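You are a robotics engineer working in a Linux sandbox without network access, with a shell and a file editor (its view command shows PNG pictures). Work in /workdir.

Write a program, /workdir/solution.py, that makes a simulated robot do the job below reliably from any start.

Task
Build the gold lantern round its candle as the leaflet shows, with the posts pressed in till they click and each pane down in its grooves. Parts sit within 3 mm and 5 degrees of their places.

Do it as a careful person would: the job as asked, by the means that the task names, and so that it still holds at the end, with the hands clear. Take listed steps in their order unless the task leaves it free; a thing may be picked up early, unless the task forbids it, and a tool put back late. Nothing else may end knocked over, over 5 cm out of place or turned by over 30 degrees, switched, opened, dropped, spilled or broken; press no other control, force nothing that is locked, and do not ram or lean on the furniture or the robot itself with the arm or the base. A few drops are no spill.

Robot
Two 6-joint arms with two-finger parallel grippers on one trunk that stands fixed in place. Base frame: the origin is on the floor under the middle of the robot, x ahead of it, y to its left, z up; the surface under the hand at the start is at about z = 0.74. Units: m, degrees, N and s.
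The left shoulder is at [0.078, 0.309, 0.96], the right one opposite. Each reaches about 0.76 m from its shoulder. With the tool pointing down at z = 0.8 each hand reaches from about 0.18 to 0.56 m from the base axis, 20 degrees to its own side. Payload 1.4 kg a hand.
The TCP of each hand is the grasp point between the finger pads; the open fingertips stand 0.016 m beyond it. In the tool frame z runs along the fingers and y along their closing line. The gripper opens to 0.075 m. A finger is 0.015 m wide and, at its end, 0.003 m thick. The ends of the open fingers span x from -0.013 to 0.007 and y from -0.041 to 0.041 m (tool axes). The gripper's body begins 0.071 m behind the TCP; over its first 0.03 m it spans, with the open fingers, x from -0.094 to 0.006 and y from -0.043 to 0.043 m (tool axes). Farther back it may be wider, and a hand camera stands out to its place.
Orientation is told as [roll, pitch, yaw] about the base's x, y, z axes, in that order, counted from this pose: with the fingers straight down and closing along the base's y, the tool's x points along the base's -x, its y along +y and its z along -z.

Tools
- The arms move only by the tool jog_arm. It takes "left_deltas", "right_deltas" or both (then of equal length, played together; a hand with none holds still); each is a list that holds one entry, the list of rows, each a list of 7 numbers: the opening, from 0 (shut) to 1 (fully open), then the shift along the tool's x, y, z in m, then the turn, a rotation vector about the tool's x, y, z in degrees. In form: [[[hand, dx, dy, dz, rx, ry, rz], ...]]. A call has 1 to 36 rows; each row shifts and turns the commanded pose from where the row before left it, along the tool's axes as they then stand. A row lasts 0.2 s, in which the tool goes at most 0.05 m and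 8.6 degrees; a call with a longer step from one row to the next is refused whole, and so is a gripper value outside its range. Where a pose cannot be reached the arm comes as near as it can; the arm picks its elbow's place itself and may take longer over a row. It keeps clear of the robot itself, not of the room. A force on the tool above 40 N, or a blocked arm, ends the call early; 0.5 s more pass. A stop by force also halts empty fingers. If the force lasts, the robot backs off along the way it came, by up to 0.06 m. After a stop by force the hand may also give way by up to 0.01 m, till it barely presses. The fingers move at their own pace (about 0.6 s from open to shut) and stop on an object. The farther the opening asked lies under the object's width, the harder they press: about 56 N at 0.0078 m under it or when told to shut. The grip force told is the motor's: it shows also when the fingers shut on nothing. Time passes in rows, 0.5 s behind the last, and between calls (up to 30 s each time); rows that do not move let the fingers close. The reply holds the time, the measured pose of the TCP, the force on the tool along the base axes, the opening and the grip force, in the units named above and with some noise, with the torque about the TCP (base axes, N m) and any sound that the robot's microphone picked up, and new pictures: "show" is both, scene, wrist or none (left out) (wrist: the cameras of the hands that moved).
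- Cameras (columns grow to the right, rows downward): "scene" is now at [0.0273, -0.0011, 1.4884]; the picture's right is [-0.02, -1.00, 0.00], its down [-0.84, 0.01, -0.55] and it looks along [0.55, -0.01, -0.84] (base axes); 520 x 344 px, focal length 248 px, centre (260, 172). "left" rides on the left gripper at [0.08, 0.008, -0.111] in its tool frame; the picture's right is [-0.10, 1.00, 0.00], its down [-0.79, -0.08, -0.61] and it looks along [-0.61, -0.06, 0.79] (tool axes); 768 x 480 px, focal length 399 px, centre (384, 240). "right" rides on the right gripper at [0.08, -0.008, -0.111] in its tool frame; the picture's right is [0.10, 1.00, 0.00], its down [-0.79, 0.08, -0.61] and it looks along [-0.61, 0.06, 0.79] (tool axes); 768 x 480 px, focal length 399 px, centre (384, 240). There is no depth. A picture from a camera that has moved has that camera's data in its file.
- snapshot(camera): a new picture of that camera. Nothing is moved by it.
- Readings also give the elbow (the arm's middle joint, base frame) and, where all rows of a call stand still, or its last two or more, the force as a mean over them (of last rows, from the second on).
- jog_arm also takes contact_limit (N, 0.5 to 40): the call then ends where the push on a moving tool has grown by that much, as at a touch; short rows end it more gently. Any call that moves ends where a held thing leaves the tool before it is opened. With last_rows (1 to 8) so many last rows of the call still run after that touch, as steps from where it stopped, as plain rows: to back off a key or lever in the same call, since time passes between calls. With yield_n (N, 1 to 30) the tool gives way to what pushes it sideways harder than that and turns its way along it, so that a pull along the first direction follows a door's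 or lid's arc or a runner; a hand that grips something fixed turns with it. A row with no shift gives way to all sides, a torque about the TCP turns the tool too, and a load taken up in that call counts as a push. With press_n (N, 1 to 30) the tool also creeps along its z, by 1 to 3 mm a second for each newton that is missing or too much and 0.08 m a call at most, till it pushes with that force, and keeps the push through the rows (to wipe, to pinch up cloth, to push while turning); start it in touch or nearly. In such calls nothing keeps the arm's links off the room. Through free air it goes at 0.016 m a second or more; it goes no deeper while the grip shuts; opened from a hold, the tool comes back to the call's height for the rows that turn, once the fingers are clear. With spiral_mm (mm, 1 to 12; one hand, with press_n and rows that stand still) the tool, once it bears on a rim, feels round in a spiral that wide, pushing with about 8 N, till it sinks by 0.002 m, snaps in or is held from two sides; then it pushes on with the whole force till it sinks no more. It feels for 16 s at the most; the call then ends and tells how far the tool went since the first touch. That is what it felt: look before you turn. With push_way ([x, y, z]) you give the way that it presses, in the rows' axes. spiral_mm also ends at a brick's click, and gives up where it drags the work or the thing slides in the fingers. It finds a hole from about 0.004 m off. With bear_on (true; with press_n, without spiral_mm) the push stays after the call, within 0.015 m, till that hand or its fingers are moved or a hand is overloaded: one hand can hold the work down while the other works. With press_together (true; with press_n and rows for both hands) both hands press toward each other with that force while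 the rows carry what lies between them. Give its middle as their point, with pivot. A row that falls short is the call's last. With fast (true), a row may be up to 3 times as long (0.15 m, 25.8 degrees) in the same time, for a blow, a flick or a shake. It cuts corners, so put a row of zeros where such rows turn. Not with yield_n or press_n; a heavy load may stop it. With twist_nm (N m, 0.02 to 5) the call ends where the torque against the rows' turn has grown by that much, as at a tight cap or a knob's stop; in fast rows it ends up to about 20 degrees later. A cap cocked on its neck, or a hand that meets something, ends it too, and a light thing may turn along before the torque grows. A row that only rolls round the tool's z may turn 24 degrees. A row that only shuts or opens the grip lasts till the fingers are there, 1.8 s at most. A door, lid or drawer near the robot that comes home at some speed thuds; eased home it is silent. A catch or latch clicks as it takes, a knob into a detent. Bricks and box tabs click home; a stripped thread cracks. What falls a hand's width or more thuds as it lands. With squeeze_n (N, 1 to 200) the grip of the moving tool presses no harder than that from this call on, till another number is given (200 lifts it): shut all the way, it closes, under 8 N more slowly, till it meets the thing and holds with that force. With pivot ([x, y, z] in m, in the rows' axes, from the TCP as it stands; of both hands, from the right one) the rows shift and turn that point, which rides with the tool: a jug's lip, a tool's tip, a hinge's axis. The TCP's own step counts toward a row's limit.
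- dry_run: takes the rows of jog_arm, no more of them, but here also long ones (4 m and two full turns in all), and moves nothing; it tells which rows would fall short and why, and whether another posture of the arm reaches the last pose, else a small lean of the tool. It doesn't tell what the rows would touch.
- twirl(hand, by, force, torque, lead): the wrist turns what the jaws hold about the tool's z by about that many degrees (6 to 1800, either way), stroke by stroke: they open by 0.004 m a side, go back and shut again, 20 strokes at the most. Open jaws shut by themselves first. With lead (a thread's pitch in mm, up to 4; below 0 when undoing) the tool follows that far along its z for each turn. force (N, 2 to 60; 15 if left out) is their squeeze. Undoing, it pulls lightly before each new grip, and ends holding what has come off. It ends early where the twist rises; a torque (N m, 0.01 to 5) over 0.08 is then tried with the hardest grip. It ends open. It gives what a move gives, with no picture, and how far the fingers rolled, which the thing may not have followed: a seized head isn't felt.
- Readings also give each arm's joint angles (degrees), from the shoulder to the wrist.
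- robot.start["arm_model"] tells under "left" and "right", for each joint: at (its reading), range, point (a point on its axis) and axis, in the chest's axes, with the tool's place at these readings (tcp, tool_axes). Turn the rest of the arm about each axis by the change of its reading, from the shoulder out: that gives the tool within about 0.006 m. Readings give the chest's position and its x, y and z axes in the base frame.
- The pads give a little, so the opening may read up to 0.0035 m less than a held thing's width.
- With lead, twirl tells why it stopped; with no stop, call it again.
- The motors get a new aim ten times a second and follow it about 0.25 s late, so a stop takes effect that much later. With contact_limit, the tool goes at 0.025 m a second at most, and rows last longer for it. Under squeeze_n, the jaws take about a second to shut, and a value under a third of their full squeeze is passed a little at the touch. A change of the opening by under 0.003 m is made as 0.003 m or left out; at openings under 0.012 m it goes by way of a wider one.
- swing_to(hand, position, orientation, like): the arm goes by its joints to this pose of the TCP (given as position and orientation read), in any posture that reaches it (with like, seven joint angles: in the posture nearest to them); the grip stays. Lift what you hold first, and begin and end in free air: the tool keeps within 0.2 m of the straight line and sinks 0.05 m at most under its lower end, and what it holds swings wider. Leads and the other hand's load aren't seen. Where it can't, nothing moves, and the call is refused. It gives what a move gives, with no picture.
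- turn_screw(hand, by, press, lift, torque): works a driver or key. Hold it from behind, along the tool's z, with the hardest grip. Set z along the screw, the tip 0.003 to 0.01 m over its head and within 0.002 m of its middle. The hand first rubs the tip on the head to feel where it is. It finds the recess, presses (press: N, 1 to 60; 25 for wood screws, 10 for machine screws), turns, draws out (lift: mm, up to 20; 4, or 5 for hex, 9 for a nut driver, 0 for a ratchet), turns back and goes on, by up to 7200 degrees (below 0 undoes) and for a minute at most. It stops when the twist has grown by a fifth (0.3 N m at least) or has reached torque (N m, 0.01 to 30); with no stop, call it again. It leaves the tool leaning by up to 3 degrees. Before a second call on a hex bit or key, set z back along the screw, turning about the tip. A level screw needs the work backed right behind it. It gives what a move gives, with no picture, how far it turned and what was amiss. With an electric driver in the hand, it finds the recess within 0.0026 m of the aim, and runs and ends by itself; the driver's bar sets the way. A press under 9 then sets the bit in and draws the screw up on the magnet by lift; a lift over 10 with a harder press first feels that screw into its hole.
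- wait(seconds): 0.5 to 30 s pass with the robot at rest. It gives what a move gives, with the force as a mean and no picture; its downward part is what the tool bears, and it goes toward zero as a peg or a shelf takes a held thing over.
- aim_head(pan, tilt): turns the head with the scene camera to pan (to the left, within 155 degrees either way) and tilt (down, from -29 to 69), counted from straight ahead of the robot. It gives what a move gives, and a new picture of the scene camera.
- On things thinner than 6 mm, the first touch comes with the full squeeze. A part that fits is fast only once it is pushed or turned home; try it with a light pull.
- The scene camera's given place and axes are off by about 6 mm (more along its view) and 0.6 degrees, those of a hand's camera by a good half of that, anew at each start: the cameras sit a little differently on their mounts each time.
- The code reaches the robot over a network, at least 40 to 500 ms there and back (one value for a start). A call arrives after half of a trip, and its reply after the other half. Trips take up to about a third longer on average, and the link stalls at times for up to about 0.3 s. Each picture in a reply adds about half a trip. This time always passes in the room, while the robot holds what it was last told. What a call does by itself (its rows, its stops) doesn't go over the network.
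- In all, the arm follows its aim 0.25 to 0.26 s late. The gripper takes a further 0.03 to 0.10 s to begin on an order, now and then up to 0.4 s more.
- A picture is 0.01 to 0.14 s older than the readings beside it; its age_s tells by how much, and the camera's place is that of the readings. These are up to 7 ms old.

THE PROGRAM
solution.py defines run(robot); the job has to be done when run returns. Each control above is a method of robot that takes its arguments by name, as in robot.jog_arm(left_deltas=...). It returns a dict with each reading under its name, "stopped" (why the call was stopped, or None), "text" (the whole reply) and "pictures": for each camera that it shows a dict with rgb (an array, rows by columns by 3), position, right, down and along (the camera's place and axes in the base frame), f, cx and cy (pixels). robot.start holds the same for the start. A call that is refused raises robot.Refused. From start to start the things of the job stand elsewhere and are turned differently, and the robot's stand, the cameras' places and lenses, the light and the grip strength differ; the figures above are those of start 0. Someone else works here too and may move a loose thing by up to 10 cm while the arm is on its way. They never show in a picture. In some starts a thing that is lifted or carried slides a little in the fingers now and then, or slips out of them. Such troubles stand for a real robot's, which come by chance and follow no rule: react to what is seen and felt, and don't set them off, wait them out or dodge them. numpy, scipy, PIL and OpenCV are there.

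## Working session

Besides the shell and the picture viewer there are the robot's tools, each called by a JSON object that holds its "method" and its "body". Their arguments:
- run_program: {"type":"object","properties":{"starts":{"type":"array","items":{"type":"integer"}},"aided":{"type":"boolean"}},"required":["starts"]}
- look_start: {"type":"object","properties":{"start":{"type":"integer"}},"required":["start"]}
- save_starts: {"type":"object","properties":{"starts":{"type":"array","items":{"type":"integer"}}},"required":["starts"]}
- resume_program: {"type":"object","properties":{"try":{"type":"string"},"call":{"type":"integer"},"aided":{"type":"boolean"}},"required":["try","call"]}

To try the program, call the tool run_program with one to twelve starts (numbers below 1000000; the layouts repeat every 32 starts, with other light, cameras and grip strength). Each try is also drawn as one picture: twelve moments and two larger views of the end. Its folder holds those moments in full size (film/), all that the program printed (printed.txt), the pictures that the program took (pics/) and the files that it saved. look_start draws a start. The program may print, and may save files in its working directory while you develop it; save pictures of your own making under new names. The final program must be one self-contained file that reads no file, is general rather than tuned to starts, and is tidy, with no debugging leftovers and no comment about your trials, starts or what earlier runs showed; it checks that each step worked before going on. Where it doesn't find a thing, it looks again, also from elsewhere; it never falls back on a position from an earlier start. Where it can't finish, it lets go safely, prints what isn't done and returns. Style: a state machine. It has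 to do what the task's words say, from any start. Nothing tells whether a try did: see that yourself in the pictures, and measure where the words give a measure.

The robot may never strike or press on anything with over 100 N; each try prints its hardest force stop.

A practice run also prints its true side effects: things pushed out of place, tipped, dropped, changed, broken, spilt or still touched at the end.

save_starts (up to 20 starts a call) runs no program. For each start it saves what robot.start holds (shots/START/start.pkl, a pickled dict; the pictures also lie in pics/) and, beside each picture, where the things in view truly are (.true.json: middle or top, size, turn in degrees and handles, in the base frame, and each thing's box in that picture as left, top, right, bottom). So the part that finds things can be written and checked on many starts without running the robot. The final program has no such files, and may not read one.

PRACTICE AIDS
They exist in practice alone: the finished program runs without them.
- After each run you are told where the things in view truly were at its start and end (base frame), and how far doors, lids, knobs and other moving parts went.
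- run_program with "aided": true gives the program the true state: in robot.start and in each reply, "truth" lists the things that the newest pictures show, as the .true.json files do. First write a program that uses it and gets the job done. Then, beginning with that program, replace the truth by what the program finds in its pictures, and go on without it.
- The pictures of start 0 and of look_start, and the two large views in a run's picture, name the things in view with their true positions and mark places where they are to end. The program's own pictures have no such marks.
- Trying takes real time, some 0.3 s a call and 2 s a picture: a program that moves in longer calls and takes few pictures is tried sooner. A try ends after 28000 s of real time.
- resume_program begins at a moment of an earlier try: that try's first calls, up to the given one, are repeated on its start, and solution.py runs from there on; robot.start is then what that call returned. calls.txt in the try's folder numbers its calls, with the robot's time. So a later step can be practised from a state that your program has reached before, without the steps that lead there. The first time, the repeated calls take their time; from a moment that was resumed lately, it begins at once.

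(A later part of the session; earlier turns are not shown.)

```bash
cd /workdir; ls; wc -l src/*; cat src/57_flat.py
```

```text
dev
old
pics
runs
shots
solution.py
src
start0
view
    11 src/00_head.py
    90 src/10_geometry.py
    91 src/12_kinematics.py
    78 src/20_shapes_core.py
    21 src/22_gripper.py
    69 src/24_parts.py
   104 src/26_bulk.py
   106 src/28_belief.py
   217 src/30_vision.py
    87 src/32_search.py
   163 src/40_arm.py
    86 src/44_route.py
   190 src/48_bench.py
   236 src/52_plan.py
   283 src/56_skills.py
   123 src/57_flat.py
   157 src/58_hunt.py
   271 src/60_machine.py
  2383 total


# --------------------------------------------------------------------------
# A pane that lies flat is too wide for the fingers. It is slid to a stop and tipped up against that.
# --------------------------------------------------------------------------
PANE_LENGTH, TIPS, GRIP_SLOPE = 0.117, shift(0.001, 0, 0.0155), 62
FACE = shift(0, -0.002, PANE_LENGTH / 2) @ pose(rot(X * 90))
BEFORE_STOP = shift(0, PANE_LENGTH / 2 + 0.01, 0.004)
PRESSING = Handling([(abs(y) * 12 + tilt / 60, tool_pose((0, y, 0), yaw, tilt) @ inv(TIPS))
                     for y, yaw, tilt in lattice((-0.025, 0, 0.025), range(0, 180, 20), (0, 25, 45))],
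                    180, 0.06, 0.06, 0.03, 0.0, 0.0)
STOPS = {"base": [spin(90 * k) @ shift(x, 0.067) for k in range(4) for x in (-0.025, 0, 0.025)],
         "pane block": [spin(180 * k) @ side for k in range(2) for side in
                        (shift(0, 0.095), *(spin(90) @ shift(x, 0.055) for x in (-0.04, 0, 0.04)))]}


def face_of(pane):
    """A frame in the middle of a pane's upper face, with y along its length."""
    faces = [pane.pose() @ turn @ FACE for turn in (np.eye(4), spin(180))]
    return max(faces, key=lambda face: face[2, 2])


def propped(slope):
    """A pane with its foot at a stop. The stop faces along y."""
    return pose(rot(X * (slope - 90)), (0, 0.003, 0.002))


def tipping(hold):
    """Tool poses at a stop. The back of one finger pushes the pane's end and lifts it along an arc.
    Then it lets the pane fall onto the other finger, and the hand goes to the hold."""
    def pushing(slope, radius, lean):
        tip = propped(slope) @ shift(0, 0.002, PANE_LENGTH + radius)
        hand = tool_pose((0, FALLEN["pane"].opening / 2 + 0.003, 0), 0 if hold[1, 1] > 0 else 180)
        return pose(rot(-X * lean), tip[:3, 3]) @ hand @ inv(TIPS)

    arc = [pushing(slope, -0.007, slope * 45 / 78) for slope in range(0, 79, 6)]
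    return np.array([pushing(0, 0.022, 0)] + arc + [pushing(78, 0.005, 45), propped(GRIP_SLOPE) @ hold])


def best_slide(bench, pane, goal):
    """The cost of sliding a pane's face to a goal by way of at most one other pose, and the first leg."""
    def legs(starts, ends):
        steps = ends - starts
        steps[:, 2] = wrap(steps[:, 2], 180)
        x, y, yaw = (starts[..., None, :] + steps[:, None] * np.linspace(0, 1, 9)[:, None]).reshape(-1, 3).T
        faces = turns(2, yaw)
        faces[:, :3, 3] = np.c_[x, y, np.full(len(x), goal[2, 3])]
        gaps = bench.clutter([pane]).gaps(moved_balls(faces @ inv(FACE), BALLS["pane"]))
        risks = np.clip(0.007 - gaps, 0, None) * 3000 + ramp(gaps, 0.03, 0) + (x < bench.edge + 0.035) * 30
        lengths = np.hypot(steps[:, 0], steps[:, 1]) + np.abs(steps[:, 2]) / 1000
        return lengths * (3 + risks.reshape(-1, 9).mean(1)), faces[8::9]

    start, end = (np.r_[T[:2, 3], yaw_of(T)] for T in (face_of(pane), goal))
    ways = np.vstack([end, bench.random.uniform((0.24, -0.4, 0), (0.58, 0.25, 180), (150, 3)),
                      start + bench.random.normal(size=(100, 3)) * (0.06, 0.06, 25)])
    costs, stations = legs(start, ways)
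    costs += legs(ways, end)[0] + 0.1 * (np.arange(len(ways)) > 0)
    return costs.min(), stations[costs.argmin()]


def best_stop(bench, pane, goal):
    """Where to tip a pane up so that it can be taken to a goal: the cost, the thing that stops it,
    the stop's frame, the arm, its hold, and where to slide the pane first."""
    now, options = pane.local, [(np.inf,) + (None,) * 5]
    for holder in (bench.base, bench.pane_block):
        for stop in holder.pose() @ STOPS[holder.kind]:
            pane.local = stop @ propped(GRIP_SLOPE) @ inv(pane.pose()) @ now
            cost, arm, hold = best_grip(bench, pane, goal, bench.arms)
            pane.local, obstacles = now, bench.obstacles(arm, [pane], other_arm=False)
            q, obstacles.floor = arm.joints_for(stop @ tipping(hold)), 0.0
            gaps = obstacles.gaps(arm_balls(arm.frames(q), FALLEN["pane"].opening))
            cost += strain(min(joint_room(q).min() / 15, gaps.min() / 0.012, 1)) + 0.4 * (holder is not bench.base)
            rows = moved_balls(stop @ BEFORE_STOP @ inv(FACE), BALLS["pane"])
            if cost < np.inf and bench.on_table(rows + [0.02, 0, 0, 0]) and bench.clutter([pane]).gaps(rows) > 0.005:
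                length, station = best_slide(bench, pane, stop @ BEFORE_STOP)
                options.append((cost / 2 + length, holder, stop, arm, hold, station))
    return min(options, key=lambda option: option[0])


def slide_flat(bench, pane, station):
    """Press on a pane with both fingertips and slide it toward a pose, as far as one hand can."""
    faces, options = np.array([blend(face_of(pane), station, part) for part in np.linspace(0, 1, 7)]), []
    for arm in bench.arms:
        obstacles = bench.obstacles(arm, [pane], other_arm=False)
        obstacles.floor -= 0.012
        costs = strain(np.minimum.accumulate([ease(arm, PRESSING, face, obstacles, 0) for face in faces]))[1:]
        costs += PRESSING.costs[:, None] + bench.whim(costs.shape[1:]) - np.arange(6)[:, None, None] * 0.4
        last, hold, turn = np.unravel_index(costs.argmin(), costs.shape)
        options.append((costs.min(), arm, PRESSING.turns[turn] @ PRESSING.holds[hold], last + 2))
    cost, arm, hold, count = min(options, key=lambda option: option[0])
    if cost == np.inf:
        raise Trouble("no hand can reach the pane to slide it")
    approach(bench, arm, pane, inv(pane.pose()) @ faces[0] @ hold, PRESSING)
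    arm.settle(face_of(pane) @ hold @ shift(z=-0.004), 0.002)
    arm.weight = -5.0
    try:
        for face in faces[:count]:
            arm.steer(face @ hold)
    finally:
        arm.weight = 0.0
        pane.put(ROOM, blend(faces[0], face, 0.9) @ inv(FACE), doubt(7, 0.7, 0.7, 9), FACE)
    arm.relax()
    arm.steer(arm.pose() @ shift(z=-PRESSING.back), 0.012)
    see(bench, [pane], arm)


def tip_up(bench, arm, pane, holder, stop, hold):
    """Raise a pane that lies before a stop, grip it and lift it."""
    tools, arm.handling = tipping(hold), FALLEN["pane"]
    approach(bench, arm, pane, inv(pane.pose()) @ stop @ tools[0], arm.handling)
    x, y, _, _, _, yaw = offset(inv(stop) @ face_of(pane))
    yaw = wrap(yaw, 180)
    stop = stop @ standing(x / 1000, y / 1000, yaw, 0) @ shift(y=0.042 * abs(np.radians(yaw)) - y / 1000)
    arm.settle(shift(z=0.003) @ stop @ tools[0], 0.002)
    arm.move(shift(z=-0.003) @ stop @ tools[:2], 0.006)
    pane.put(ROOM, stop @ propped(GRIP_SLOPE), doubt(5, 5, 5, 5))
    holder.loosen(doubt(3, 0, 0, 2))
    arm.move(stop @ tools[2:-1], 0.008)
    arm.steer(stop @ tools[-1])
    close_on(arm, pane)
    lift(bench, arm, pane, hold)
    slots = [place for place in free_places(bench, pane) if place[0] is bench.pane_block]
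    arm.source = min(slots, key=lambda slot: norm(carry(slot[0].pose(), slot[1][:3, 3]) - arm_foot(arm.side)))
```

```bash
cd /workdir; dev/lg.sh 029_7 80 100; cat dev/lg.sh; cat dev/tail.py
```

```text
 80 t963.0 r 1  [0.4 0. 0.9] at [324.8 -223.7 759.2] F [-0.1, 0.8, 8.5] op 0.0594 
 miss [1.08 -1.1 1.72] [-0.07 -0.05 1.46] lead [-2.57 0.98 -4.41]
 81 t964.0 r 2  [0.5 0.5 0.8] at [324.5 -223.7 759.1] F [1.3, -0.5, 10.8] op 0.0594 
 miss [0.78 -0.98 1.53] [-0.05 0.06 1.08] lead [-2.91 1.55 -5.17]
 82 t964.8 r 1  [0.3 0.4 0.7] at [323. -222.5 759.2] F [-0.2, -2.2, 10.8] op 0.0594 
 miss [-0.77 0.32 1.55] [-0.41 0.23 -0.19] lead [-2.48 1.44 -5.94]
 83 t965.5 r 1  [-0.4 -0.3 0.7] at [323.4 -223.1 759.2] F [-0.4, -0.3, 13.2] op 0.0597 
 miss [-0.36 -0.15 1.46] [0.03 0.17 -0.07] lead [-2.31 1.5 -6.68]
 84 t966.3 r 1  [-0.2 -0.1 0.7] at [323.1 -222.7 759.] F [-1.0, -2.4, 10.6] op 0.0594 
 miss [-0.61 0.37 1.19] [-0.05 0.19 0.45] lead [-1.96 1.35 -7.29]
 85 t967.3 r 2  [-2.5 0.3 -13.9] at [322.3 -223.2 759.8] F [-0.9, -0.8, 1.0] op 0.0597 
 86 t968.5 r 3  [1. -0.3 -30.8] at [322.7 -223.4 788.7] F [0.3, 0.2, -0.4] op 0.0597 
 miss [0.14 -0.06 -1.13] [-0.11 0.37 0.02] lead [-0.06 0.03 0.55]
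 SHIFT pane3 [4.69 0.35 -0.87 -0.09 -5.11 -0.12]
 87 LOOK r base:68/0.93 paneB:55/0.95 post0:54/0.80 post3:6/0.83 pane2:90/0.73 pane3:248/0.88 0.1s
 STOP 0.19 base [324.28 -157.12] [0.06 -1.] right [-0.17 0. -0.98] station [328.43 -225.5] -177 off [-0.63 -1.21 -0.48 -0.09 -0.09 5.91] from [328.99 -224.25 743.5] -171 1.2s
 89 t971.6 r 5  [-5.8 -97.3 -4.8] at [328.7 -318.7 792.6] F [1.5, 0.5, -1.1] op 0.0397 
 90 LOOK r base:42/1.00 postB:13/1.00 paneB:83/0.96 post3:33/0.97 pane2:16/0.75 pane3:267/0.82 0.1s
 91 t974.0 r 8  [-11. -4.6 37.1] at [339.8 -324.6 757.6] F [-0.6, -1.0, 0.7] op 0.0397 
 miss [-0.56 -0.5 1.13] [-0.13 0.28 -0.19] lead [0.29 0.25 -0.58]
 settle 1 calls, left [0.64 -0.41 -1.13 0.08 0.3 0.19]
 92 t976.0 r 7  [1.2 29.6 6.8] at [340.4 -313.8 756.6] F [-0.1, -5.5, 5.3] op 0.0391 
 93 t983.8 r 36  [5. 82.7 -56.5] at [327. -231.9 842.4] F [0.1, 0.0, -0.7] op 0.0397 
 94 t985.5 r 6  [1.1 19.3 -1.9] at [323.7 -217.9 853.5] F [-0.6, 0.1, -0.3] op 0.0397 
 95 t988.5 r 12  [4.7 -9.2 21.2] at [319.3 -212.5 832.8] F [0.4, -0.7, -0.3] op 0.0397 
 miss [-0.11 0.01 -1.55] [0.15 0.12 -0.1] lead [-0.03 0.12 0.27]
 96 t989.7 r 2  [0. 0. 0.] at [318.8 -212.7 832.9] F [0.1, -0.3, 0.6] op 0.0 
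 96 t TROUBLE Trouble('the fingers missed the pane')
 96 t STATE recover
 97 t990.5 l 1  [-2.2 -0.4 -0.2] at [270.7 408.8 1036.7] F [-0.6, -0.2, -0.8] op 0.0751 
 98 t991.6 r 2  [0. 0. 0.] at [319.9 -212.3 833.1] F [0.3, -0.5, 0.1] op 0.02 
 99 t992.6 r 2  [-0.5 -0.2 -9.3] at [317.7 -216.5 839.9] F [0.8, 0.2, -0.3] op 0.02 
 miss [-1.21 0.68 -1.87] [-0.11 0.48 -0.01] lead [0.61 -0.34 0.93]
 100 t993.8 r 3  [-0.6 0.3 -20.9] at [316.9 -227.1 858.2] F [0.1, 0.0, -0.6] op 0.02 
 miss [-0.05 -0.15 -0.87] [-0.28 0.47 -0.02] lead [0.55 -0.28 1.35]
#!/bin/bash
# lg.sh run_start from to [grep -v pattern]
r=${1%_*}; s=${1#*_}; s=${s#start}; [ "$r" = "$1" ] && s='*'
f=$(ls -d /workdir/runs/$(printf %03d $((10#$r)))_start$s/log.txt)
awk -v a=$2 -v b=$3 '{if ($0 ~ /^ *[0-9]+ (t|LOOK)/) n=$1; if (n>=a && n<=b) print}' $f | grep -Ev "${4:-xxxx}" | sed 's/  */ /g; s/rows sum//; s/\[ /[/g; s/ \]/]/g' | cut -c1-${5:-200}

# ======================= development harness =======================
import pickle,time,os,sys
np.set_printoptions(precision=2,suppress=True,linewidth=170)
LOGF=open('log.txt','w',buffering=1)
def log(*a): print(*a,file=LOGF)
class Tap:
    def __init__(s,r): s.r=r;s.start=r.start;s.Refused=r.Refused;s.n=0;s.truth=None;s.last=None
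    def __getattr__(s,name):
        f=getattr(s.r,name)
        def call(**k):
            rep=f(**k);s.n+=1;s.last=rep
            if 'truth' in rep: s.truth=rep['truth']
            if name in('snapshot','aim_head'): s.pics.append((len(s.pics),k.get('camera','scene')))
            elif name=='dry_run':
                if 'short' in rep['text']: log('%4d'%s.n,'t DRY',rep['text'][:200])
            elif name in('jog_arm','wait'):
                side='left' if 'left_deltas' in k else 'right';rows=np.array(k.get(side+'_deltas',[[[0]*7]])[0])
                extra=[x for x in rep['text'].split('\n') if not x.startswith(('left_','right_','chest','head','t:','right joints','left joints','The pict'))]
                log('%4d'%s.n,'t%.1f'%rep['t'],side[0],len(rows),'rows sum',np.round(rows[:,1:4].sum(0)*1000,1),'at',np.round(np.array(rep[side+'_position'])*1000,1),'F',rep[side+'_ft_force'],'op',rep[side+'_opening'],rep['stopped'] or '',extra or '',{a:b for a,b in k.items() if 'deltas' not in a} or '')
            return rep
        return call
    pics=[]
def nodes_of(B): return B.things+B.arms+[a.camera for a in B.arms]+[B.head]
def dump_state(B):
    N=nodes_of(B)
    return dict(edge=B.edge,first=B.first_clue and {k:(v if k!='view' else (v.f,v.centre,v.size)) for k,v in vars(B.first_clue).items()},b=B.belief.save(),n=[(None if n.parent is ROOM else N.index(n.parent),n.local,n.pivot,getattr(n,'known',None)) for n in N],sig=[(t.sigma,t.misses) for t in B.things],troubles=B.troubles,
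      held=[([(tab,k) for tab in('HANDLING','FALLEN') for k,h in globals()[tab].items() if h is a.handling],a.source and (None if a.source[0] is ROOM else N.index(a.source[0]),a.source[1])) for a in B.arms],
      arms=[{k:getattr(a,k) for k in('read','aim','lead','opening','asked_opening','told_mount','weight','lifted')} for a in B.arms])
def load_state(B,d):
    N=nodes_of(B);B.belief.restore(d['b']);B.edge=d.get('edge',.19);B.first_clue=None
    if d.get('first'):
        c=B.first_clue=Clue.__new__(Clue);vars(c).update(d['first']);v=c.view=View.__new__(View);v.f,v.centre,v.size=d['first']['view']
    for n,(p,l,pv,kn) in zip(N,d['n']):
        n.parent=ROOM if p is None else N[p];n.local=l;n.pivot=pv if pv.ndim==2 else pose(t=pv)
        if kn is not None: n.known=kn
    for a,v in zip(B.arms,d['arms']): a.__dict__.update(v)
    for t,v in zip(B.things,d.get('sig',())): t.sigma,t.misses=v
    B.troubles=d.get('troubles',0)
    for a,(h,so) in zip(B.arms,d.get('held',())): a.handling=globals()[h[0][0]][h[0][1]] if h else None;a.source=so and (ROOM if so[0] is None else N[so[0]],so[1])
def label(B,t): return t.kind.replace(' block','B')+(str((B.posts+B.panes).index(t)%4) if t in B.posts+B.panes else '')
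_judge=Bench.judge;_fit=Bench.fit
def fit_(B,views,things=None):
    B.last_fit=_fit(B,views,things);return B.last_fit
def judge_(B,views):
    t=time.process_time();before=dump_state(B);before['first']=None;old={th:th.pose() for th in B.placed()}
    seen,missing=_judge(B,views);f=B.last_fit;R=B.robot
    pics=R.pics[-len(views):]
    for th in old:
        d=offset(inv(old[th])@th.pose()) if th.parent is ROOM else offset(inv(th.relative(before['b'][0][th.slots]))@th.relative(B.belief.x[th.slots]))
        if th.kind=='candle': d[5]=0
        if norm(d[:3])>2.5 or norm(d[3:])>2.5: log('     SHIFT',label(B,th),'in hand' if th.parent in B.arms else '',d)
    pickle.dump(dict(before=before,after=dict(dump_state(B),first=None),pics=pics),open('look_%03d.pkl'%R.n,'wb'))
    log('%4d'%R.n,'LOOK',' '.join(c[0] for _,c in pics),' '.join('%s:%d/%.2f'%(label(B,th),f.count(th),f.share(th)) for th in f.met if f.count(th)),'MISSING' if missing else '',[label(B,m) for m in missing] or '','%.1fs'%(time.process_time()-t))
    return seen,missing
Bench.judge=judge_;Bench.fit=fit_
_settle=Arm.settle
def settle_(a,goal,tol,part=np.eye(4)):
    n=a.robot.n;_settle(a,goal,tol,part)
    log('     settle',a.robot.n-n,'calls, left',offset(inv(goal@part)@a.pose()@part))
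Arm.settle=settle_
_miss=miss
def miss(A,B):
    if sys._getframe(1).f_code.co_name=='align': log('     align',offset(inv(B)@A))
    return _miss(A,B)

_steer=Arm.steer
def steer_(a,goal,step=.008):
    _steer(a,goal,step);held=[t for t in BENCH[0].things if t.parent is a];part=inv(a.pose())@held[0].pose() if held else np.eye(4)
    G=goal@part;N=a.pose()@part
    log('       miss',(N[:3,3]-G[:3,3])*1000,rotvec(N[:3,:3]@G[:3,:3].T),'lead',((a.lead@a.read)[:3,3]-a.read[:3,3])*1000)
Arm.steer=steer_
BENCH=[]
_binit=Bench.__init__
def binit(B,robot): BENCH[:]=[B];_binit(B,robot)
Bench.__init__=binit


_try=Bench.try_poses
def try_(B,thing,views,guesses,needed):
    fits=[];f0=Bench.fit
    def ff(B,v,t=None): fits.append((f0(B,v,t),thing.pose()));return fits[-1][0]
    before=dump_state(B);Bench.fit=ff;r=_try(B,thing,views,guesses,needed);Bench.fit=f0
    if len(views)>1:
        pickle.dump(dict(before=before,after=dump_state(B),pics=B.robot.pics[-len(views):]),open('look_%03d.pkl'%(B.robot.n+5000),'wb'))
        for g,(f,T) in zip(guesses,fits): log('     TRY',label(B,thing),'%.2f'%g[0],'%d/%.2f'%(f.count(thing),f.share(thing)),'place' if g[1] is not ROOM else '',carry(T,Z*BODIES[thing.kind][1])*1000,T[:3,2])
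        log('%4d'%B.robot.n,'t FOUND' if r else 't NOTFOUND',carry(thing.pose(),Z*BODIES[thing.kind][1])*1000,thing.pose()[:3,2])
    return r
Bench.try_poses=try_
DROPS={}
_arrive=Carry.arrive
def arrive_(j):
    k=j.thing.kind;todo=DROPS.get(k)
    part=todo.pop(0) if todo else None
    if part is None: return _arrive(j)
    j.bench.park(j.bench.other(j.arm));a=j.arm
    aims=j.bench.route(a,j.tool(shift(z=j.handling.rise+.014))) or j.bench.route(a,j.tool(shift(z=j.handling.rise)))
    n=int(round(part*len(aims)))
    if n: a.send(aims[:n])
    a.grip(a.handling.opening+.02);a.send([a.aim]*3+[a.aim@shift(z=-.06)]);a.grip(0.0);log('%4d'%a.robot.n,'t DROPPED',k,j.thing.point()*1000)
    raise Trouble('dropped on purpose')
Carry.arrive=arrive_
_send=Arm.send;SENT=[]
def send_(a,aims,step=.045):
    _send(a,aims,step);SENT.append((a.robot.n,a.side,joint_angles(a.side,a.aim)[0],a.joints(),a.weight,a.halted));pickle.dump(SENT,open('sent.pkl','wb'))
Arm.send=send_
_let=Carry.let_go
def let_(j):
    a=offset(j.away());_let(j);log('   LEFT',label(j.bench,j.thing),j.arm.side,a,offset(j.away()))
Carry.let_go=let_
RESUME=None
def swap(v,f):
    if isinstance(v,(list,tuple,set)): return type(v)(swap(x,f) for x in v)
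    if isinstance(v,dict): return {swap(k,f):swap(x,f) for k,x in v.items()}
    return f(v)
def plain(b): return swap({k:v for k,v in b.__dict__.items() if k not in('robot','bench')},lambda v:'#%d'%nodes_of(b.bench).index(v) if isinstance(v,Node) else v)
def unplain(b,d): return swap(d,lambda v:nodes_of(b.bench)[int(v[1:])] if isinstance(v,str) and v[:1]=='#' else v)
def wrap_state(name):
    f=getattr(Builder,name)
    def g(b):
        log('%4d'%b.robot.n,'t STATE',name)
        pickle.dump((dump_state(b.bench),plain(b),name),open('state_%03d.pkl'%b.robot.n,'wb'))
        try: return f(b)
        except Exception as e:
            log('%4d'%b.robot.n,'t TROUBLE',repr(e));print(b.robot.n,name,end=' ');raise
    setattr(Builder,name,g)
for n_ in [n for n,f in Builder.__dict__.items() if callable(f) and n not in('__init__','run','decide') and f.__code__.co_argcount==1 and n.split('_')[0] in('survey','site','set','inspect','recover','draw','return','give','raise','right','find','regrip','mend')]: wrap_state(n_)
def run(robot):
    robot=Tap(robot);t0=time.time()
    if RESUME:
        st=robot.start;robot.start=pickle.load(open('/workdir/shots/0/start.pkl','rb'));b=Builder(robot);robot.start=st
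        d,pl,name=pickle.load(open(RESUME,'rb'));load_state(b.bench,d);b.__dict__.update(unplain(b,pl));b.run(getattr(b,name))
    else:
        b=Builder(robot);b.run(b.survey)
    print('calls',robot.n,'pics',len(robot.pics),'real s',round(time.time()-t0),'cpu',round(time.process_time()))
_best_stop=best_stop
def best_stop(B,p,goal):
    t=time.process_time();o=_best_stop(B,p,goal);F=face_of(p)
    log('     STOP','%.2f'%o[0],*(() if o[1] is None else (o[1].kind,o[2][:2,3]*1000,o[2][:2,1],o[3].side,o[4][:3,2],'station',o[5][:2,3]*1000,round(yaw_of(o[5])),'off',offset(inv(o[2]@BEFORE_STOP)@F))),'from',F[:3,3]*1000,round(yaw_of(F)),'%.1fs'%(time.process_time()-t));return o
```

```bash
cd /workdir; cat src/00* src/10* src/12* src/22* src/24* src/26*
```

```text
import contextlib
import itertools

import cv2
import numpy as np
from scipy.sparse.csgraph import dijkstra
from scipy.spatial import ConvexHull
from scipy.spatial.transform import Rotation

TABLE = 0.74

# --------------------------------------------------------------------------
# Rigid geometry. Poses are 4 x 4 matrices in metres; angles are in degrees.
# --------------------------------------------------------------------------
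X, Y, Z = np.eye(3)


def rot(vector):
    """Rotation matrix of a rotation vector in degrees."""
    return cv2.Rodrigues(np.radians(np.asarray(vector, float)))[0]


def rotvec(R):
    return Rotation.from_matrix(R).as_rotvec(degrees=True)


def pose(R=np.eye(3), t=(0, 0, 0)):
    T = np.eye(4)
    T[:3, :3], T[:3, 3] = R, t
    return T


def shift(x=0.0, y=0.0, z=0.0):
    return pose(t=(x, y, z))


def spin(degrees):
    return pose(rot(Z * degrees))


def inv(T):
    return pose(T[:3, :3].T, -T[:3, :3].T @ T[:3, 3])


def carry(T, points):
    return np.asarray(points, float) @ T[:3, :3].T + T[:3, 3]


def nudge(x):
    """Small pose from three shifts in mm and three turns in degrees."""
    return pose(rot(x[3:6]), np.asarray(x[:3], float) / 1000)


def offset(T):
    """The inverse of nudge."""
    return np.r_[T[:3, 3] * 1000, rotvec(T[:3, :3])]


def about(point, T):
    """The motion T, done with its origin at a point."""
    return pose(t=point) @ T @ pose(t=-np.asarray(point))


def standing(x, y, yaw, z):
    return pose(rot(Z * yaw), (x, y, z))


def yaw_of(T):
    return np.degrees(np.arctan2(T[1, 0], T[0, 0]))


def lean_of(T):
    return np.degrees(np.arccos(np.clip(T[2, 2], -1, 1)))


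def bearing(v):
    return np.degrees(np.arctan2(v[1], v[0]))


def heading(degrees):
    return rot(Z * degrees)[:, 0]


def wrap(degrees, period=360.0):
    return (degrees + period / 2) % period - period / 2


def norm(v):
    return float(np.linalg.norm(v))


def unit(v):
    return np.asarray(v, float) / norm(v)


def blend(A, B, part):
    """The pose that lies a part of the straight way from A to B."""
    turn = rotvec(A[:3, :3].T @ B[:3, :3])
    return pose(A[:3, :3] @ rot(turn * part), A[:3, 3] + (B[:3, 3] - A[:3, 3]) * part)


# --------------------------------------------------------------------------
# The arms' kinematics, for many postures at once
# --------------------------------------------------------------------------
SIDES = {"left": 1, "right": -1}
DOWN = pose(np.diag([-1.0, 1, -1]))
JOINT_LOW = np.array([-148, -88, 20, -88, 2, -118.0])
JOINT_HIGH = np.array([173, 118, 175, 88, 178, 118.0])
JOINT_AXES = (2, 1, 1, 1, 0, 2)
UPPER_ARM, FOREARM, ELBOW_OFFSET, WRIST_LINK = 0.264, 0.245, 0.06, 0.074
HAND_TO_TCP = shift(-0.044, 0, -0.1663) @ DOWN


def arm_foot(side):
    return np.array([0.06, 0.3 * SIDES[side], 0.96])


def tool_pose(point, yaw, tilt=0.0):
    """Fingers down, then tilted to point along the heading yaw."""
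    return pose(rot(Z * yaw) @ rot(-Y * tilt), point) @ DOWN


def turns(axis, degrees):
    T = np.tile(np.eye(4), (len(degrees), 1, 1))
    a, b = (axis + 1) % 3, (axis + 2) % 3
    T[:, a, a] = T[:, b, b] = np.cos(np.radians(degrees))
    T[:, b, a] = np.sin(np.radians(degrees))
    T[:, a, b] = -T[:, b, a]
    return T


def joint_signs(side):
    s = SIDES[side]
    return np.array([-s, 1, 1, 1, s, s])


def arm_frames(side, q):
    """The frames of the six joints and of the tool, for each row of q."""
    angles = (np.atleast_2d(q) - [0, 0, 0, 180, 90, 0]) * joint_signs(side)
    links = (pose(t=arm_foot(side)), shift(0.02), shift(z=UPPER_ARM), shift(-ELBOW_OFFSET, 0, FOREARM),
             shift(z=-WRIST_LINK), np.eye(4))
    frames = [np.eye(4)]
    for link, axis, angle in zip(links, JOINT_AXES, angles.T):
        frames.append(frames[-1] @ link @ turns(axis, angle))
    return np.stack(frames[1:] + [frames[-1] @ HAND_TO_TCP], 1)


def joint_angles(side, tools):
    """Joint angles for tool poses; out of reach, those of the stretched arm."""
    s, hands = SIDES[side], np.reshape(tools, (-1, 4, 4)) @ inv(HAND_TO_TCP)
    w = hands[:, :3, 3] - arm_foot(side)
    swing = np.degrees(np.arctan2(w[:, 1], w[:, 0]))
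    hands = turns(2, -swing) @ hands
    pitch = np.arctan2(hands[:, 0, 2], hands[:, 2, 2])
    sideways = -np.degrees(np.arcsin(np.clip(hands[:, 1, 2], -1, 1)))
    out = np.hypot(w[:, 0], w[:, 1]) - 0.02 + WRIST_LINK * np.sin(pitch)
    up = w[:, 2] + WRIST_LINK * np.cos(pitch)
    lower = np.hypot(FOREARM, ELBOW_OFFSET)
    bend = np.arccos(np.clip((out ** 2 + up ** 2 - UPPER_ARM ** 2 - lower ** 2) / (2 * UPPER_ARM * lower), -1, 1))
    shoulder = np.degrees(np.arctan2(out, up) - np.arctan2(lower * np.sin(bend), UPPER_ARM + lower * np.cos(bend)))
    elbow = np.degrees(bend + np.arctan2(ELBOW_OFFSET, FOREARM))
    hands = turns(0, -sideways) @ turns(1, -np.degrees(pitch)) @ hands
    roll = np.degrees(np.arctan2(hands[:, 1, 0], hands[:, 0, 0]))
    wrist = wrap(np.degrees(pitch) - shoulder - elbow + 180)
    return np.stack([-s * swing, shoulder, elbow, wrist, 90 + s * sideways, s * roll], 1)


def joint_room(q):
    """Degrees left to the nearest joint limit."""
    return np.minimum(q - JOINT_LOW, JOINT_HIGH - q).min(-1)


def outreach(frames):
    """How far the wrist is in front of the first joint's axis. Near that axis the posture is ambiguous."""
    return ((frames[:, 5, :3, 3] - frames[:, 0, :3, 3]) * frames[:, 0, :3, 0]).sum(1)


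def joint_torques(side, frames, points, force):
    """What a force at a point asks of each joint, in N m."""
    axes = np.stack([frames[:, joint, :3, axis] for joint, axis in enumerate(JOINT_AXES)], 1)
    return (axes * np.cross(points[:, None] - frames[:, :6, :3, 3], force)).sum(2) * joint_signs(side)


def weight_torques(side, q):
    """Roughly what the arm's own weight asks of each joint."""
    frames = arm_frames(side, q)
    places = frames[:, :, :3, 3]
    masses = ((1, 1.0, (places[:, 1] + places[:, 2]) / 2), (2, 1.0, (places[:, 2] + places[:, 3]) / 2),
              (3, 0.45, places[:, 4]), (5, 0.9, places[:, 5] - 0.056 * frames[:, 5, :3, 2]))
    return sum(joint_torques(side, frames, at, -9.8 * mass * Z) * (np.arange(6) <= link) for link, mass, at in masses)


def gripper_shape(side, opening):
    """A gripper in its tool frame. The left one mirrors the right one."""
    half, mirror = opening * 500, 1 if side == "right" else -1
    solids, edges = [block(50, 45, -101, -69, x=-44), block(4, 30, -70, -61, 1, -mirror * (half - 5))], []
    for sign in (-1, 1):
        def at(x, y, z):
            return x, sign * (y + half), z
        root = [at(6.8, 7.6, -12), at(6.8, 0.5, -12), at(-28, 0.6, -12), at(-28, 7.6, -12)]
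        solids.append(hull(root + [at(x, y, 15.5) for x in (6.8, -4.6) for y in (0, 2.7)]))
        solids.append(hull(root + [at(x, y, z) for x in (6.8, -62) for y in (3, 25) for z in (-51, -68)]))
        edges += [line(at(6.8, 2.65, 15.2), at(6.8, 7.6, -12), 2.8),
                  line(at(6.8, 7.6, -12), at(6.8, 22.7, -48), 3),
                  line(at(-4.6, 0, 15.2), at(-18.2, 0.1, 0), 2.4),
                  line(at(-18.2, 0.1, 0), at(-40.2, 1.6, -25), 3.5),
                  line(at(6.8, 0.5, 15.2), at(6.8, 2.2, 15.2), 0.5, 0.2),
                  line(at(6.8, 0, 15.2), at(-4.6, 0, 15.2), 3.3)]
    if opening > 0.05:
        edges.append(line((4.3, mirror * (28 - half), -61.3), (4.3, mirror * (14 - half), -61.3), 1.5))
    return Shape(solids), Shape([], edges)



def base_shape():
    side = [line((-63, 63, 19.8), (63, 63, 19.8), 4.5), line((-67.6, 67.6, 1.3), (67.6, 67.6, 1.3), 6),
            line((63, 63, 6), (63, 63, 19.8)), outline(corners(6.35, 6.35, 20, 48, 48), 3)]
    rings = [circle(24.85, 29, 36), circle(22.3, 29, 36), circle(24.9, 20, 36)]
    solids = [block(67.6, 67.6, 1, 5), block(63, 63, 5, 19.8), cylinder(24.85, 20, 29)]
    return Shape(solids, [fourfold(np.vstack(side))] + rings, warm=True)


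def post_shape():
    """Its origin is at the shoulder, where the tenon begins."""
    low, high, top = (corners(r, r, z, 5.75, 5.75) for r, z in ((3.25, 0), (3.25, 116), (2, 120)))
    ribs = [hull(np.array(low + high + top) @ rot(Z * 90 * k)) for k in range(4)]
    side = [line(low[k], high[k], 8, 3) for k in (1, 2, 3)]
    side += [line(a, b, 9, 1) for a, b in ((top[1], top[2]), (top[2], top[3]), (low[1], low[2]), (low[2], low[3]),
                                          (high[2], top[2]), ((-2.5, 5, 120), (2.5, 5, 120)))]
    side += [line((6, 6, -1), (6, 6, -10), 2.5), line((-4.2, 4.2, -13), (4.2, 4.2, -13), 2.5)]
    tenon = hull(corners(6, 6, 0) + corners(6, 6, -10) + corners(4.2, 4.2, -13))
    return Shape(ribs + [block(5, 5, 0, 120), tenon], [fourfold(np.vstack(side))], warm=True)


def pane_shape():
    """Its origin is at the middle of its lower edge, which runs along x."""
    def node(i, j):
        return 35.3 * i, 0, 3.2 + 37 * j
    wires = [line(node(i, 0), node(i, 3), 7, 4) for i in (-1, 1)]
    wires += [line(node(-1, j), node(1, j), 7, 4) for j in (0, 3)]
    wires += [line(node(i + 0.5, j + 0.5), node(i + a, j + b), 20, 7)
              for i in (-1, 0) for j in range(3) for a in (0, 1) for b in (0, 1)]
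    wires = np.vstack(wires)

    def wire_flanks(eye):
        way = np.cross(wires[:, 3:], eye - wires[:, :3])
        way = np.hstack([way / np.linalg.norm(way, axis=1)[:, None] * 0.00115, 0 * way])
        near = wires + [0, np.sign(eye[1]) * 0.0021, 0, 0, 0, 0]
        facing = abs(unit(eye - [0, 0, 0.06])[1]) > 0.2
        return np.vstack([near + way, near - way]) if facing else np.zeros((0, 6))
    return Shape([block(42.4, 2, 0, 117)], box_edges(42.4, 2, 0, 117, 4.5), wire_flanks)


def roof_shape():
    levels = [(63.1, 0), (63.6, 10.6), (30, 24), (10.9, 40)]
    side = [line((-a, a, z), (a, a, z), 5) for a, z in levels]
    side += [line((a, a, z), (b, b, w)) for (a, z), (b, w) in zip(levels, levels[1:])]
    rings = [corners(a, a, z) for a, z in levels]
    ball = np.vstack([round_points(13.6 * np.cos(k), 58.7 + 13.6 * np.sin(k), 8) for k in (-1.2, -0.4, 0.4, 1.2)])

    def ball_outline(eye):
        centre = Z * 0.0587
        way = unit(eye - centre)
        across = unit(np.cross(way, Z))
        R, ring = np.stack([across, np.cross(way, across), way]), circle(14.1, 0, 20)
        return np.hstack([ring[:, :3] @ R + centre, ring[:, 3:] @ R])
    solids = [hull(rings[0] + rings[1] + rings[2]), hull(rings[2] + rings[3]), hull(ball)]
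    return Shape(solids, [fourfold(np.vstack(side))], ball_outline, warm=True, faint=True)


def candle_shape():
    return Shape([cylinder(20, 0, 61.5), cylinder(3.5, 61.5, 80)], [circle(20, 0, 36), circle(20, 61.5, 36)],
                 lambda eye: np.vstack([flanks(20, 0, 61.5, eye), flanks(3, 63, 77, eye, 1.5)]))


def block_shape(half_x, half_y, height):
    return Shape([block(half_x, half_y, 0, height)], box_edges(half_x, half_y, 0, height, 6), warm=True)


SHAPES = {"base": base_shape(), "post": post_shape(), "pane": pane_shape(), "roof": roof_shape(),
          "candle": candle_shape(), "post block": block_shape(115, 28, 19.7),
          "pane block": block_shape(55, 95, 25.7)}
# --------------------------------------------------------------------------
# Bulk, for keeping clear: boxes for what stands, balls for what moves
# --------------------------------------------------------------------------
def lattice(xs, ys, zs):
    return np.array(list(itertools.product(xs, ys, zs)), float)


def border(half_x, half_y, z, step):
    points = corners(half_x, half_y, z)
    return np.vstack([line(a, b, step, 0)[:-1, :3] for a, b in zip(points, points[1:] + points[:1])]) * 1000


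def balls(*groups):
    """Rows of centre and radius in m, from groups of (points, radius) in mm."""
    return np.vstack([np.c_[np.reshape(points, (-1, 3)), np.full(np.size(points) // 3, r)] for points, r in groups]) / 1000


# Half length, half width, bottom, top and corner radius, in mm.
BOXES = {"base": [(68, 68, 0, 5, 0), (65, 65, 5, 20, 0), (25, 25, 20, 29, 25)],
         "candle": [(20, 20, 0, 62, 20), (4, 4, 62, 80, 4)],
         "post": [(9, 9, -13, 120, 0)],
         "pane": [(42.5, 2, 0, 117, 0)],
         "roof": [(63.5, 63.5, 0, 12, 0), (48, 48, 12, 22, 0), (28, 28, 22, 31, 0), (16, 16, 31, 41, 0),
                  (13, 13, 41, 72, 13)],
         "post block": [(115, 28, 0, 20, 0)],
         "pane block": [(55, 95, 0, 26, 0)],
         "platform": [(160, 440, 0, 45, 0), (35, 40, 45, 700, 30)]}
BALLS = {"base": balls((border(58, 58, 10, 17), 10)),
         "candle": balls((lattice([0], [0], (20, 45, 60)), 20), (round_points(16, 4, 8), 4)),
         "post": balls((lattice([0], [0], range(8, 115, 15)), 12), ((0, 0, -6), 7)),
         "pane": balls((border(40, 56, 0, 12)[:, [0, 2, 1]] + [0, 0, 58.5], 2.5),
                       (lattice((-20, 0, 20), [0], (20, 45, 70)), 2.5)),
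         "roof": balls((border(57, 57, 6, 15), 6), (lattice((-30, 0, 30), (-30, 0, 30), [12]), 12)),
         "post block": balls((border(105, 18, 10, 18), 10)),
         "pane block": balls((border(42, 82, 13, 20), 13))}
PLATFORM = shift(z=0.85)
PLATFORM_SHAPE = Shape([block(150, 440, -100, 12)])
HAND_BALLS = balls((lattice((-79, -56, -33, -9), (-30, 0, 30), [-86]), 19), (lattice([-44], [0], (-120, -160)), 36),
                   ((84, 0, -122), 30), ((45, 0, -128), 20), ((12, 0, -122), 20))
FINGER_BALLS = balls(([(5.2, 1.4, 14), (-3.4, 1.4, 14)], 1.6), (lattice((4.5, -3, -11), [2.2], [5]), 2.4),
                     (lattice((3.8, -7, -18), [3], [-4]), 3.2), (lattice((3, -10, -24), [4], [-13]), 4.2),
                     (lattice((0, -16, -33), [7], [-25]), 7), (lattice((-3, -22, -42), [11], [-40]), 10),
                     (lattice((-6, -28, -50), [14], [-56]), 13))
LIMB_BALLS = {1: balls((lattice([0], [0], (70, 135, 200)), 42)),
              2: balls(((0, 0, 0), 55), (lattice([-60], [0], (45, 95, 145, 195, 245)), 38)),
              3: balls(((0, 0, -65), 42))}
LIMB_SHAPES = {1: Shape([block(40, 40, 0, 290)]), 2: Shape([block(36, 36, -10, 275, x=-55)]),
               3: Shape([block(40, 36, -105, 30)]),
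               6: Shape([block(34, 34, -195, -101, x=-44), block(50, 24, -145, -113, x=58)])}


def moved_balls(T, rows):
    """Balls carried by one pose or by many."""
    centres = rows[:, :3] @ np.swapaxes(T[..., :3, :3], -1, -2) + T[..., None, :3, 3]
    return np.concatenate([centres, np.broadcast_to(rows[:, 3:], centres.shape[:-1] + (1,))], -1)


def arm_balls(frames, opening, load=()):
    """The balls of an arm in many postures; load is given in the tool's frame."""
    finger = FINGER_BALLS + [0, opening / 2, 0, 0]
    hand = np.vstack([HAND_BALLS, finger, finger * [1, -1, 1, 1], *load])
    return np.concatenate([moved_balls(frames[:, link], rows) for link, rows in [*LIMB_BALLS.items(), (6, hand)]], 1)


def self_gaps(side, rows):
    """How far the hand, among an arm's balls, is from that arm's foot and upper arm."""
    hand = rows[..., sum(map(len, LIMB_BALLS.values())):, :]
    foot = np.broadcast_to(np.c_[arm_foot(side) - np.outer((0, 0.05), Z), (0.06, 0.06)], rows.shape[:-2] + (2, 4))
    near = np.concatenate([foot, rows[..., :len(LIMB_BALLS[1]), :]], -2)
    spans = np.linalg.norm(hand[..., :, None, :3] - near[..., None, :, :3], axis=-1)
    return (spans - hand[..., :, None, 3] - near[..., None, :, 3]).min((-1, -2)) - 0.008


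def shunned(rows):
    """An arm's balls as the other arm has to treat them: fewer, and larger."""
    rows = rows.reshape(-1, 4)
    return rows[(rows[:, 3] > 0.0095) | (rows[:, 3] < 0.002)] + [0, 0, 0, 0.024]


class Obstacles:
    """The table, the robot's platform, things given as (kind, pose), and balls.
    For the arm of a given side, its own body counts too."""

    def __init__(self, things, other_balls=(), table=True, side=None):
        self.things, self.balls = [("platform", PLATFORM)] + list(things), other_balls
        self.floor, self.side = TABLE if table else 0.0, side

    def gaps(self, rows):
        """The least gap for each set of balls."""
        centres, radii = rows[..., :3], rows[..., 3]
        gaps = centres[..., 2] - self.floor
        for kind, T in self.things:
            local = (centres - T[:3, 3]) @ T[:3, :3] * 1000
            for half_x, half_y, low, high, radius in BOXES[kind]:
                x, y = np.abs(local[..., 0]) - half_x + radius, np.abs(local[..., 1]) - half_y + radius
                flat = np.hypot(np.maximum(x, 0), np.maximum(y, 0)) + np.minimum(np.maximum(x, y), 0) - radius
                up = np.abs(local[..., 2] - (low + high) / 2) - (high - low) / 2
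                gap = np.hypot(np.maximum(flat, 0), np.maximum(up, 0)) + np.minimum(np.maximum(flat, up), 0)
                gaps = np.minimum(gaps, gap / 1000)
        for ball in self.balls:
            gaps = np.minimum(gaps, np.sqrt(((centres - ball[:3]) ** 2).sum(-1)) - ball[3])
        return np.minimum((gaps - radii).min(-1), self_gaps(self.side, rows) if self.side else 1.0)
```

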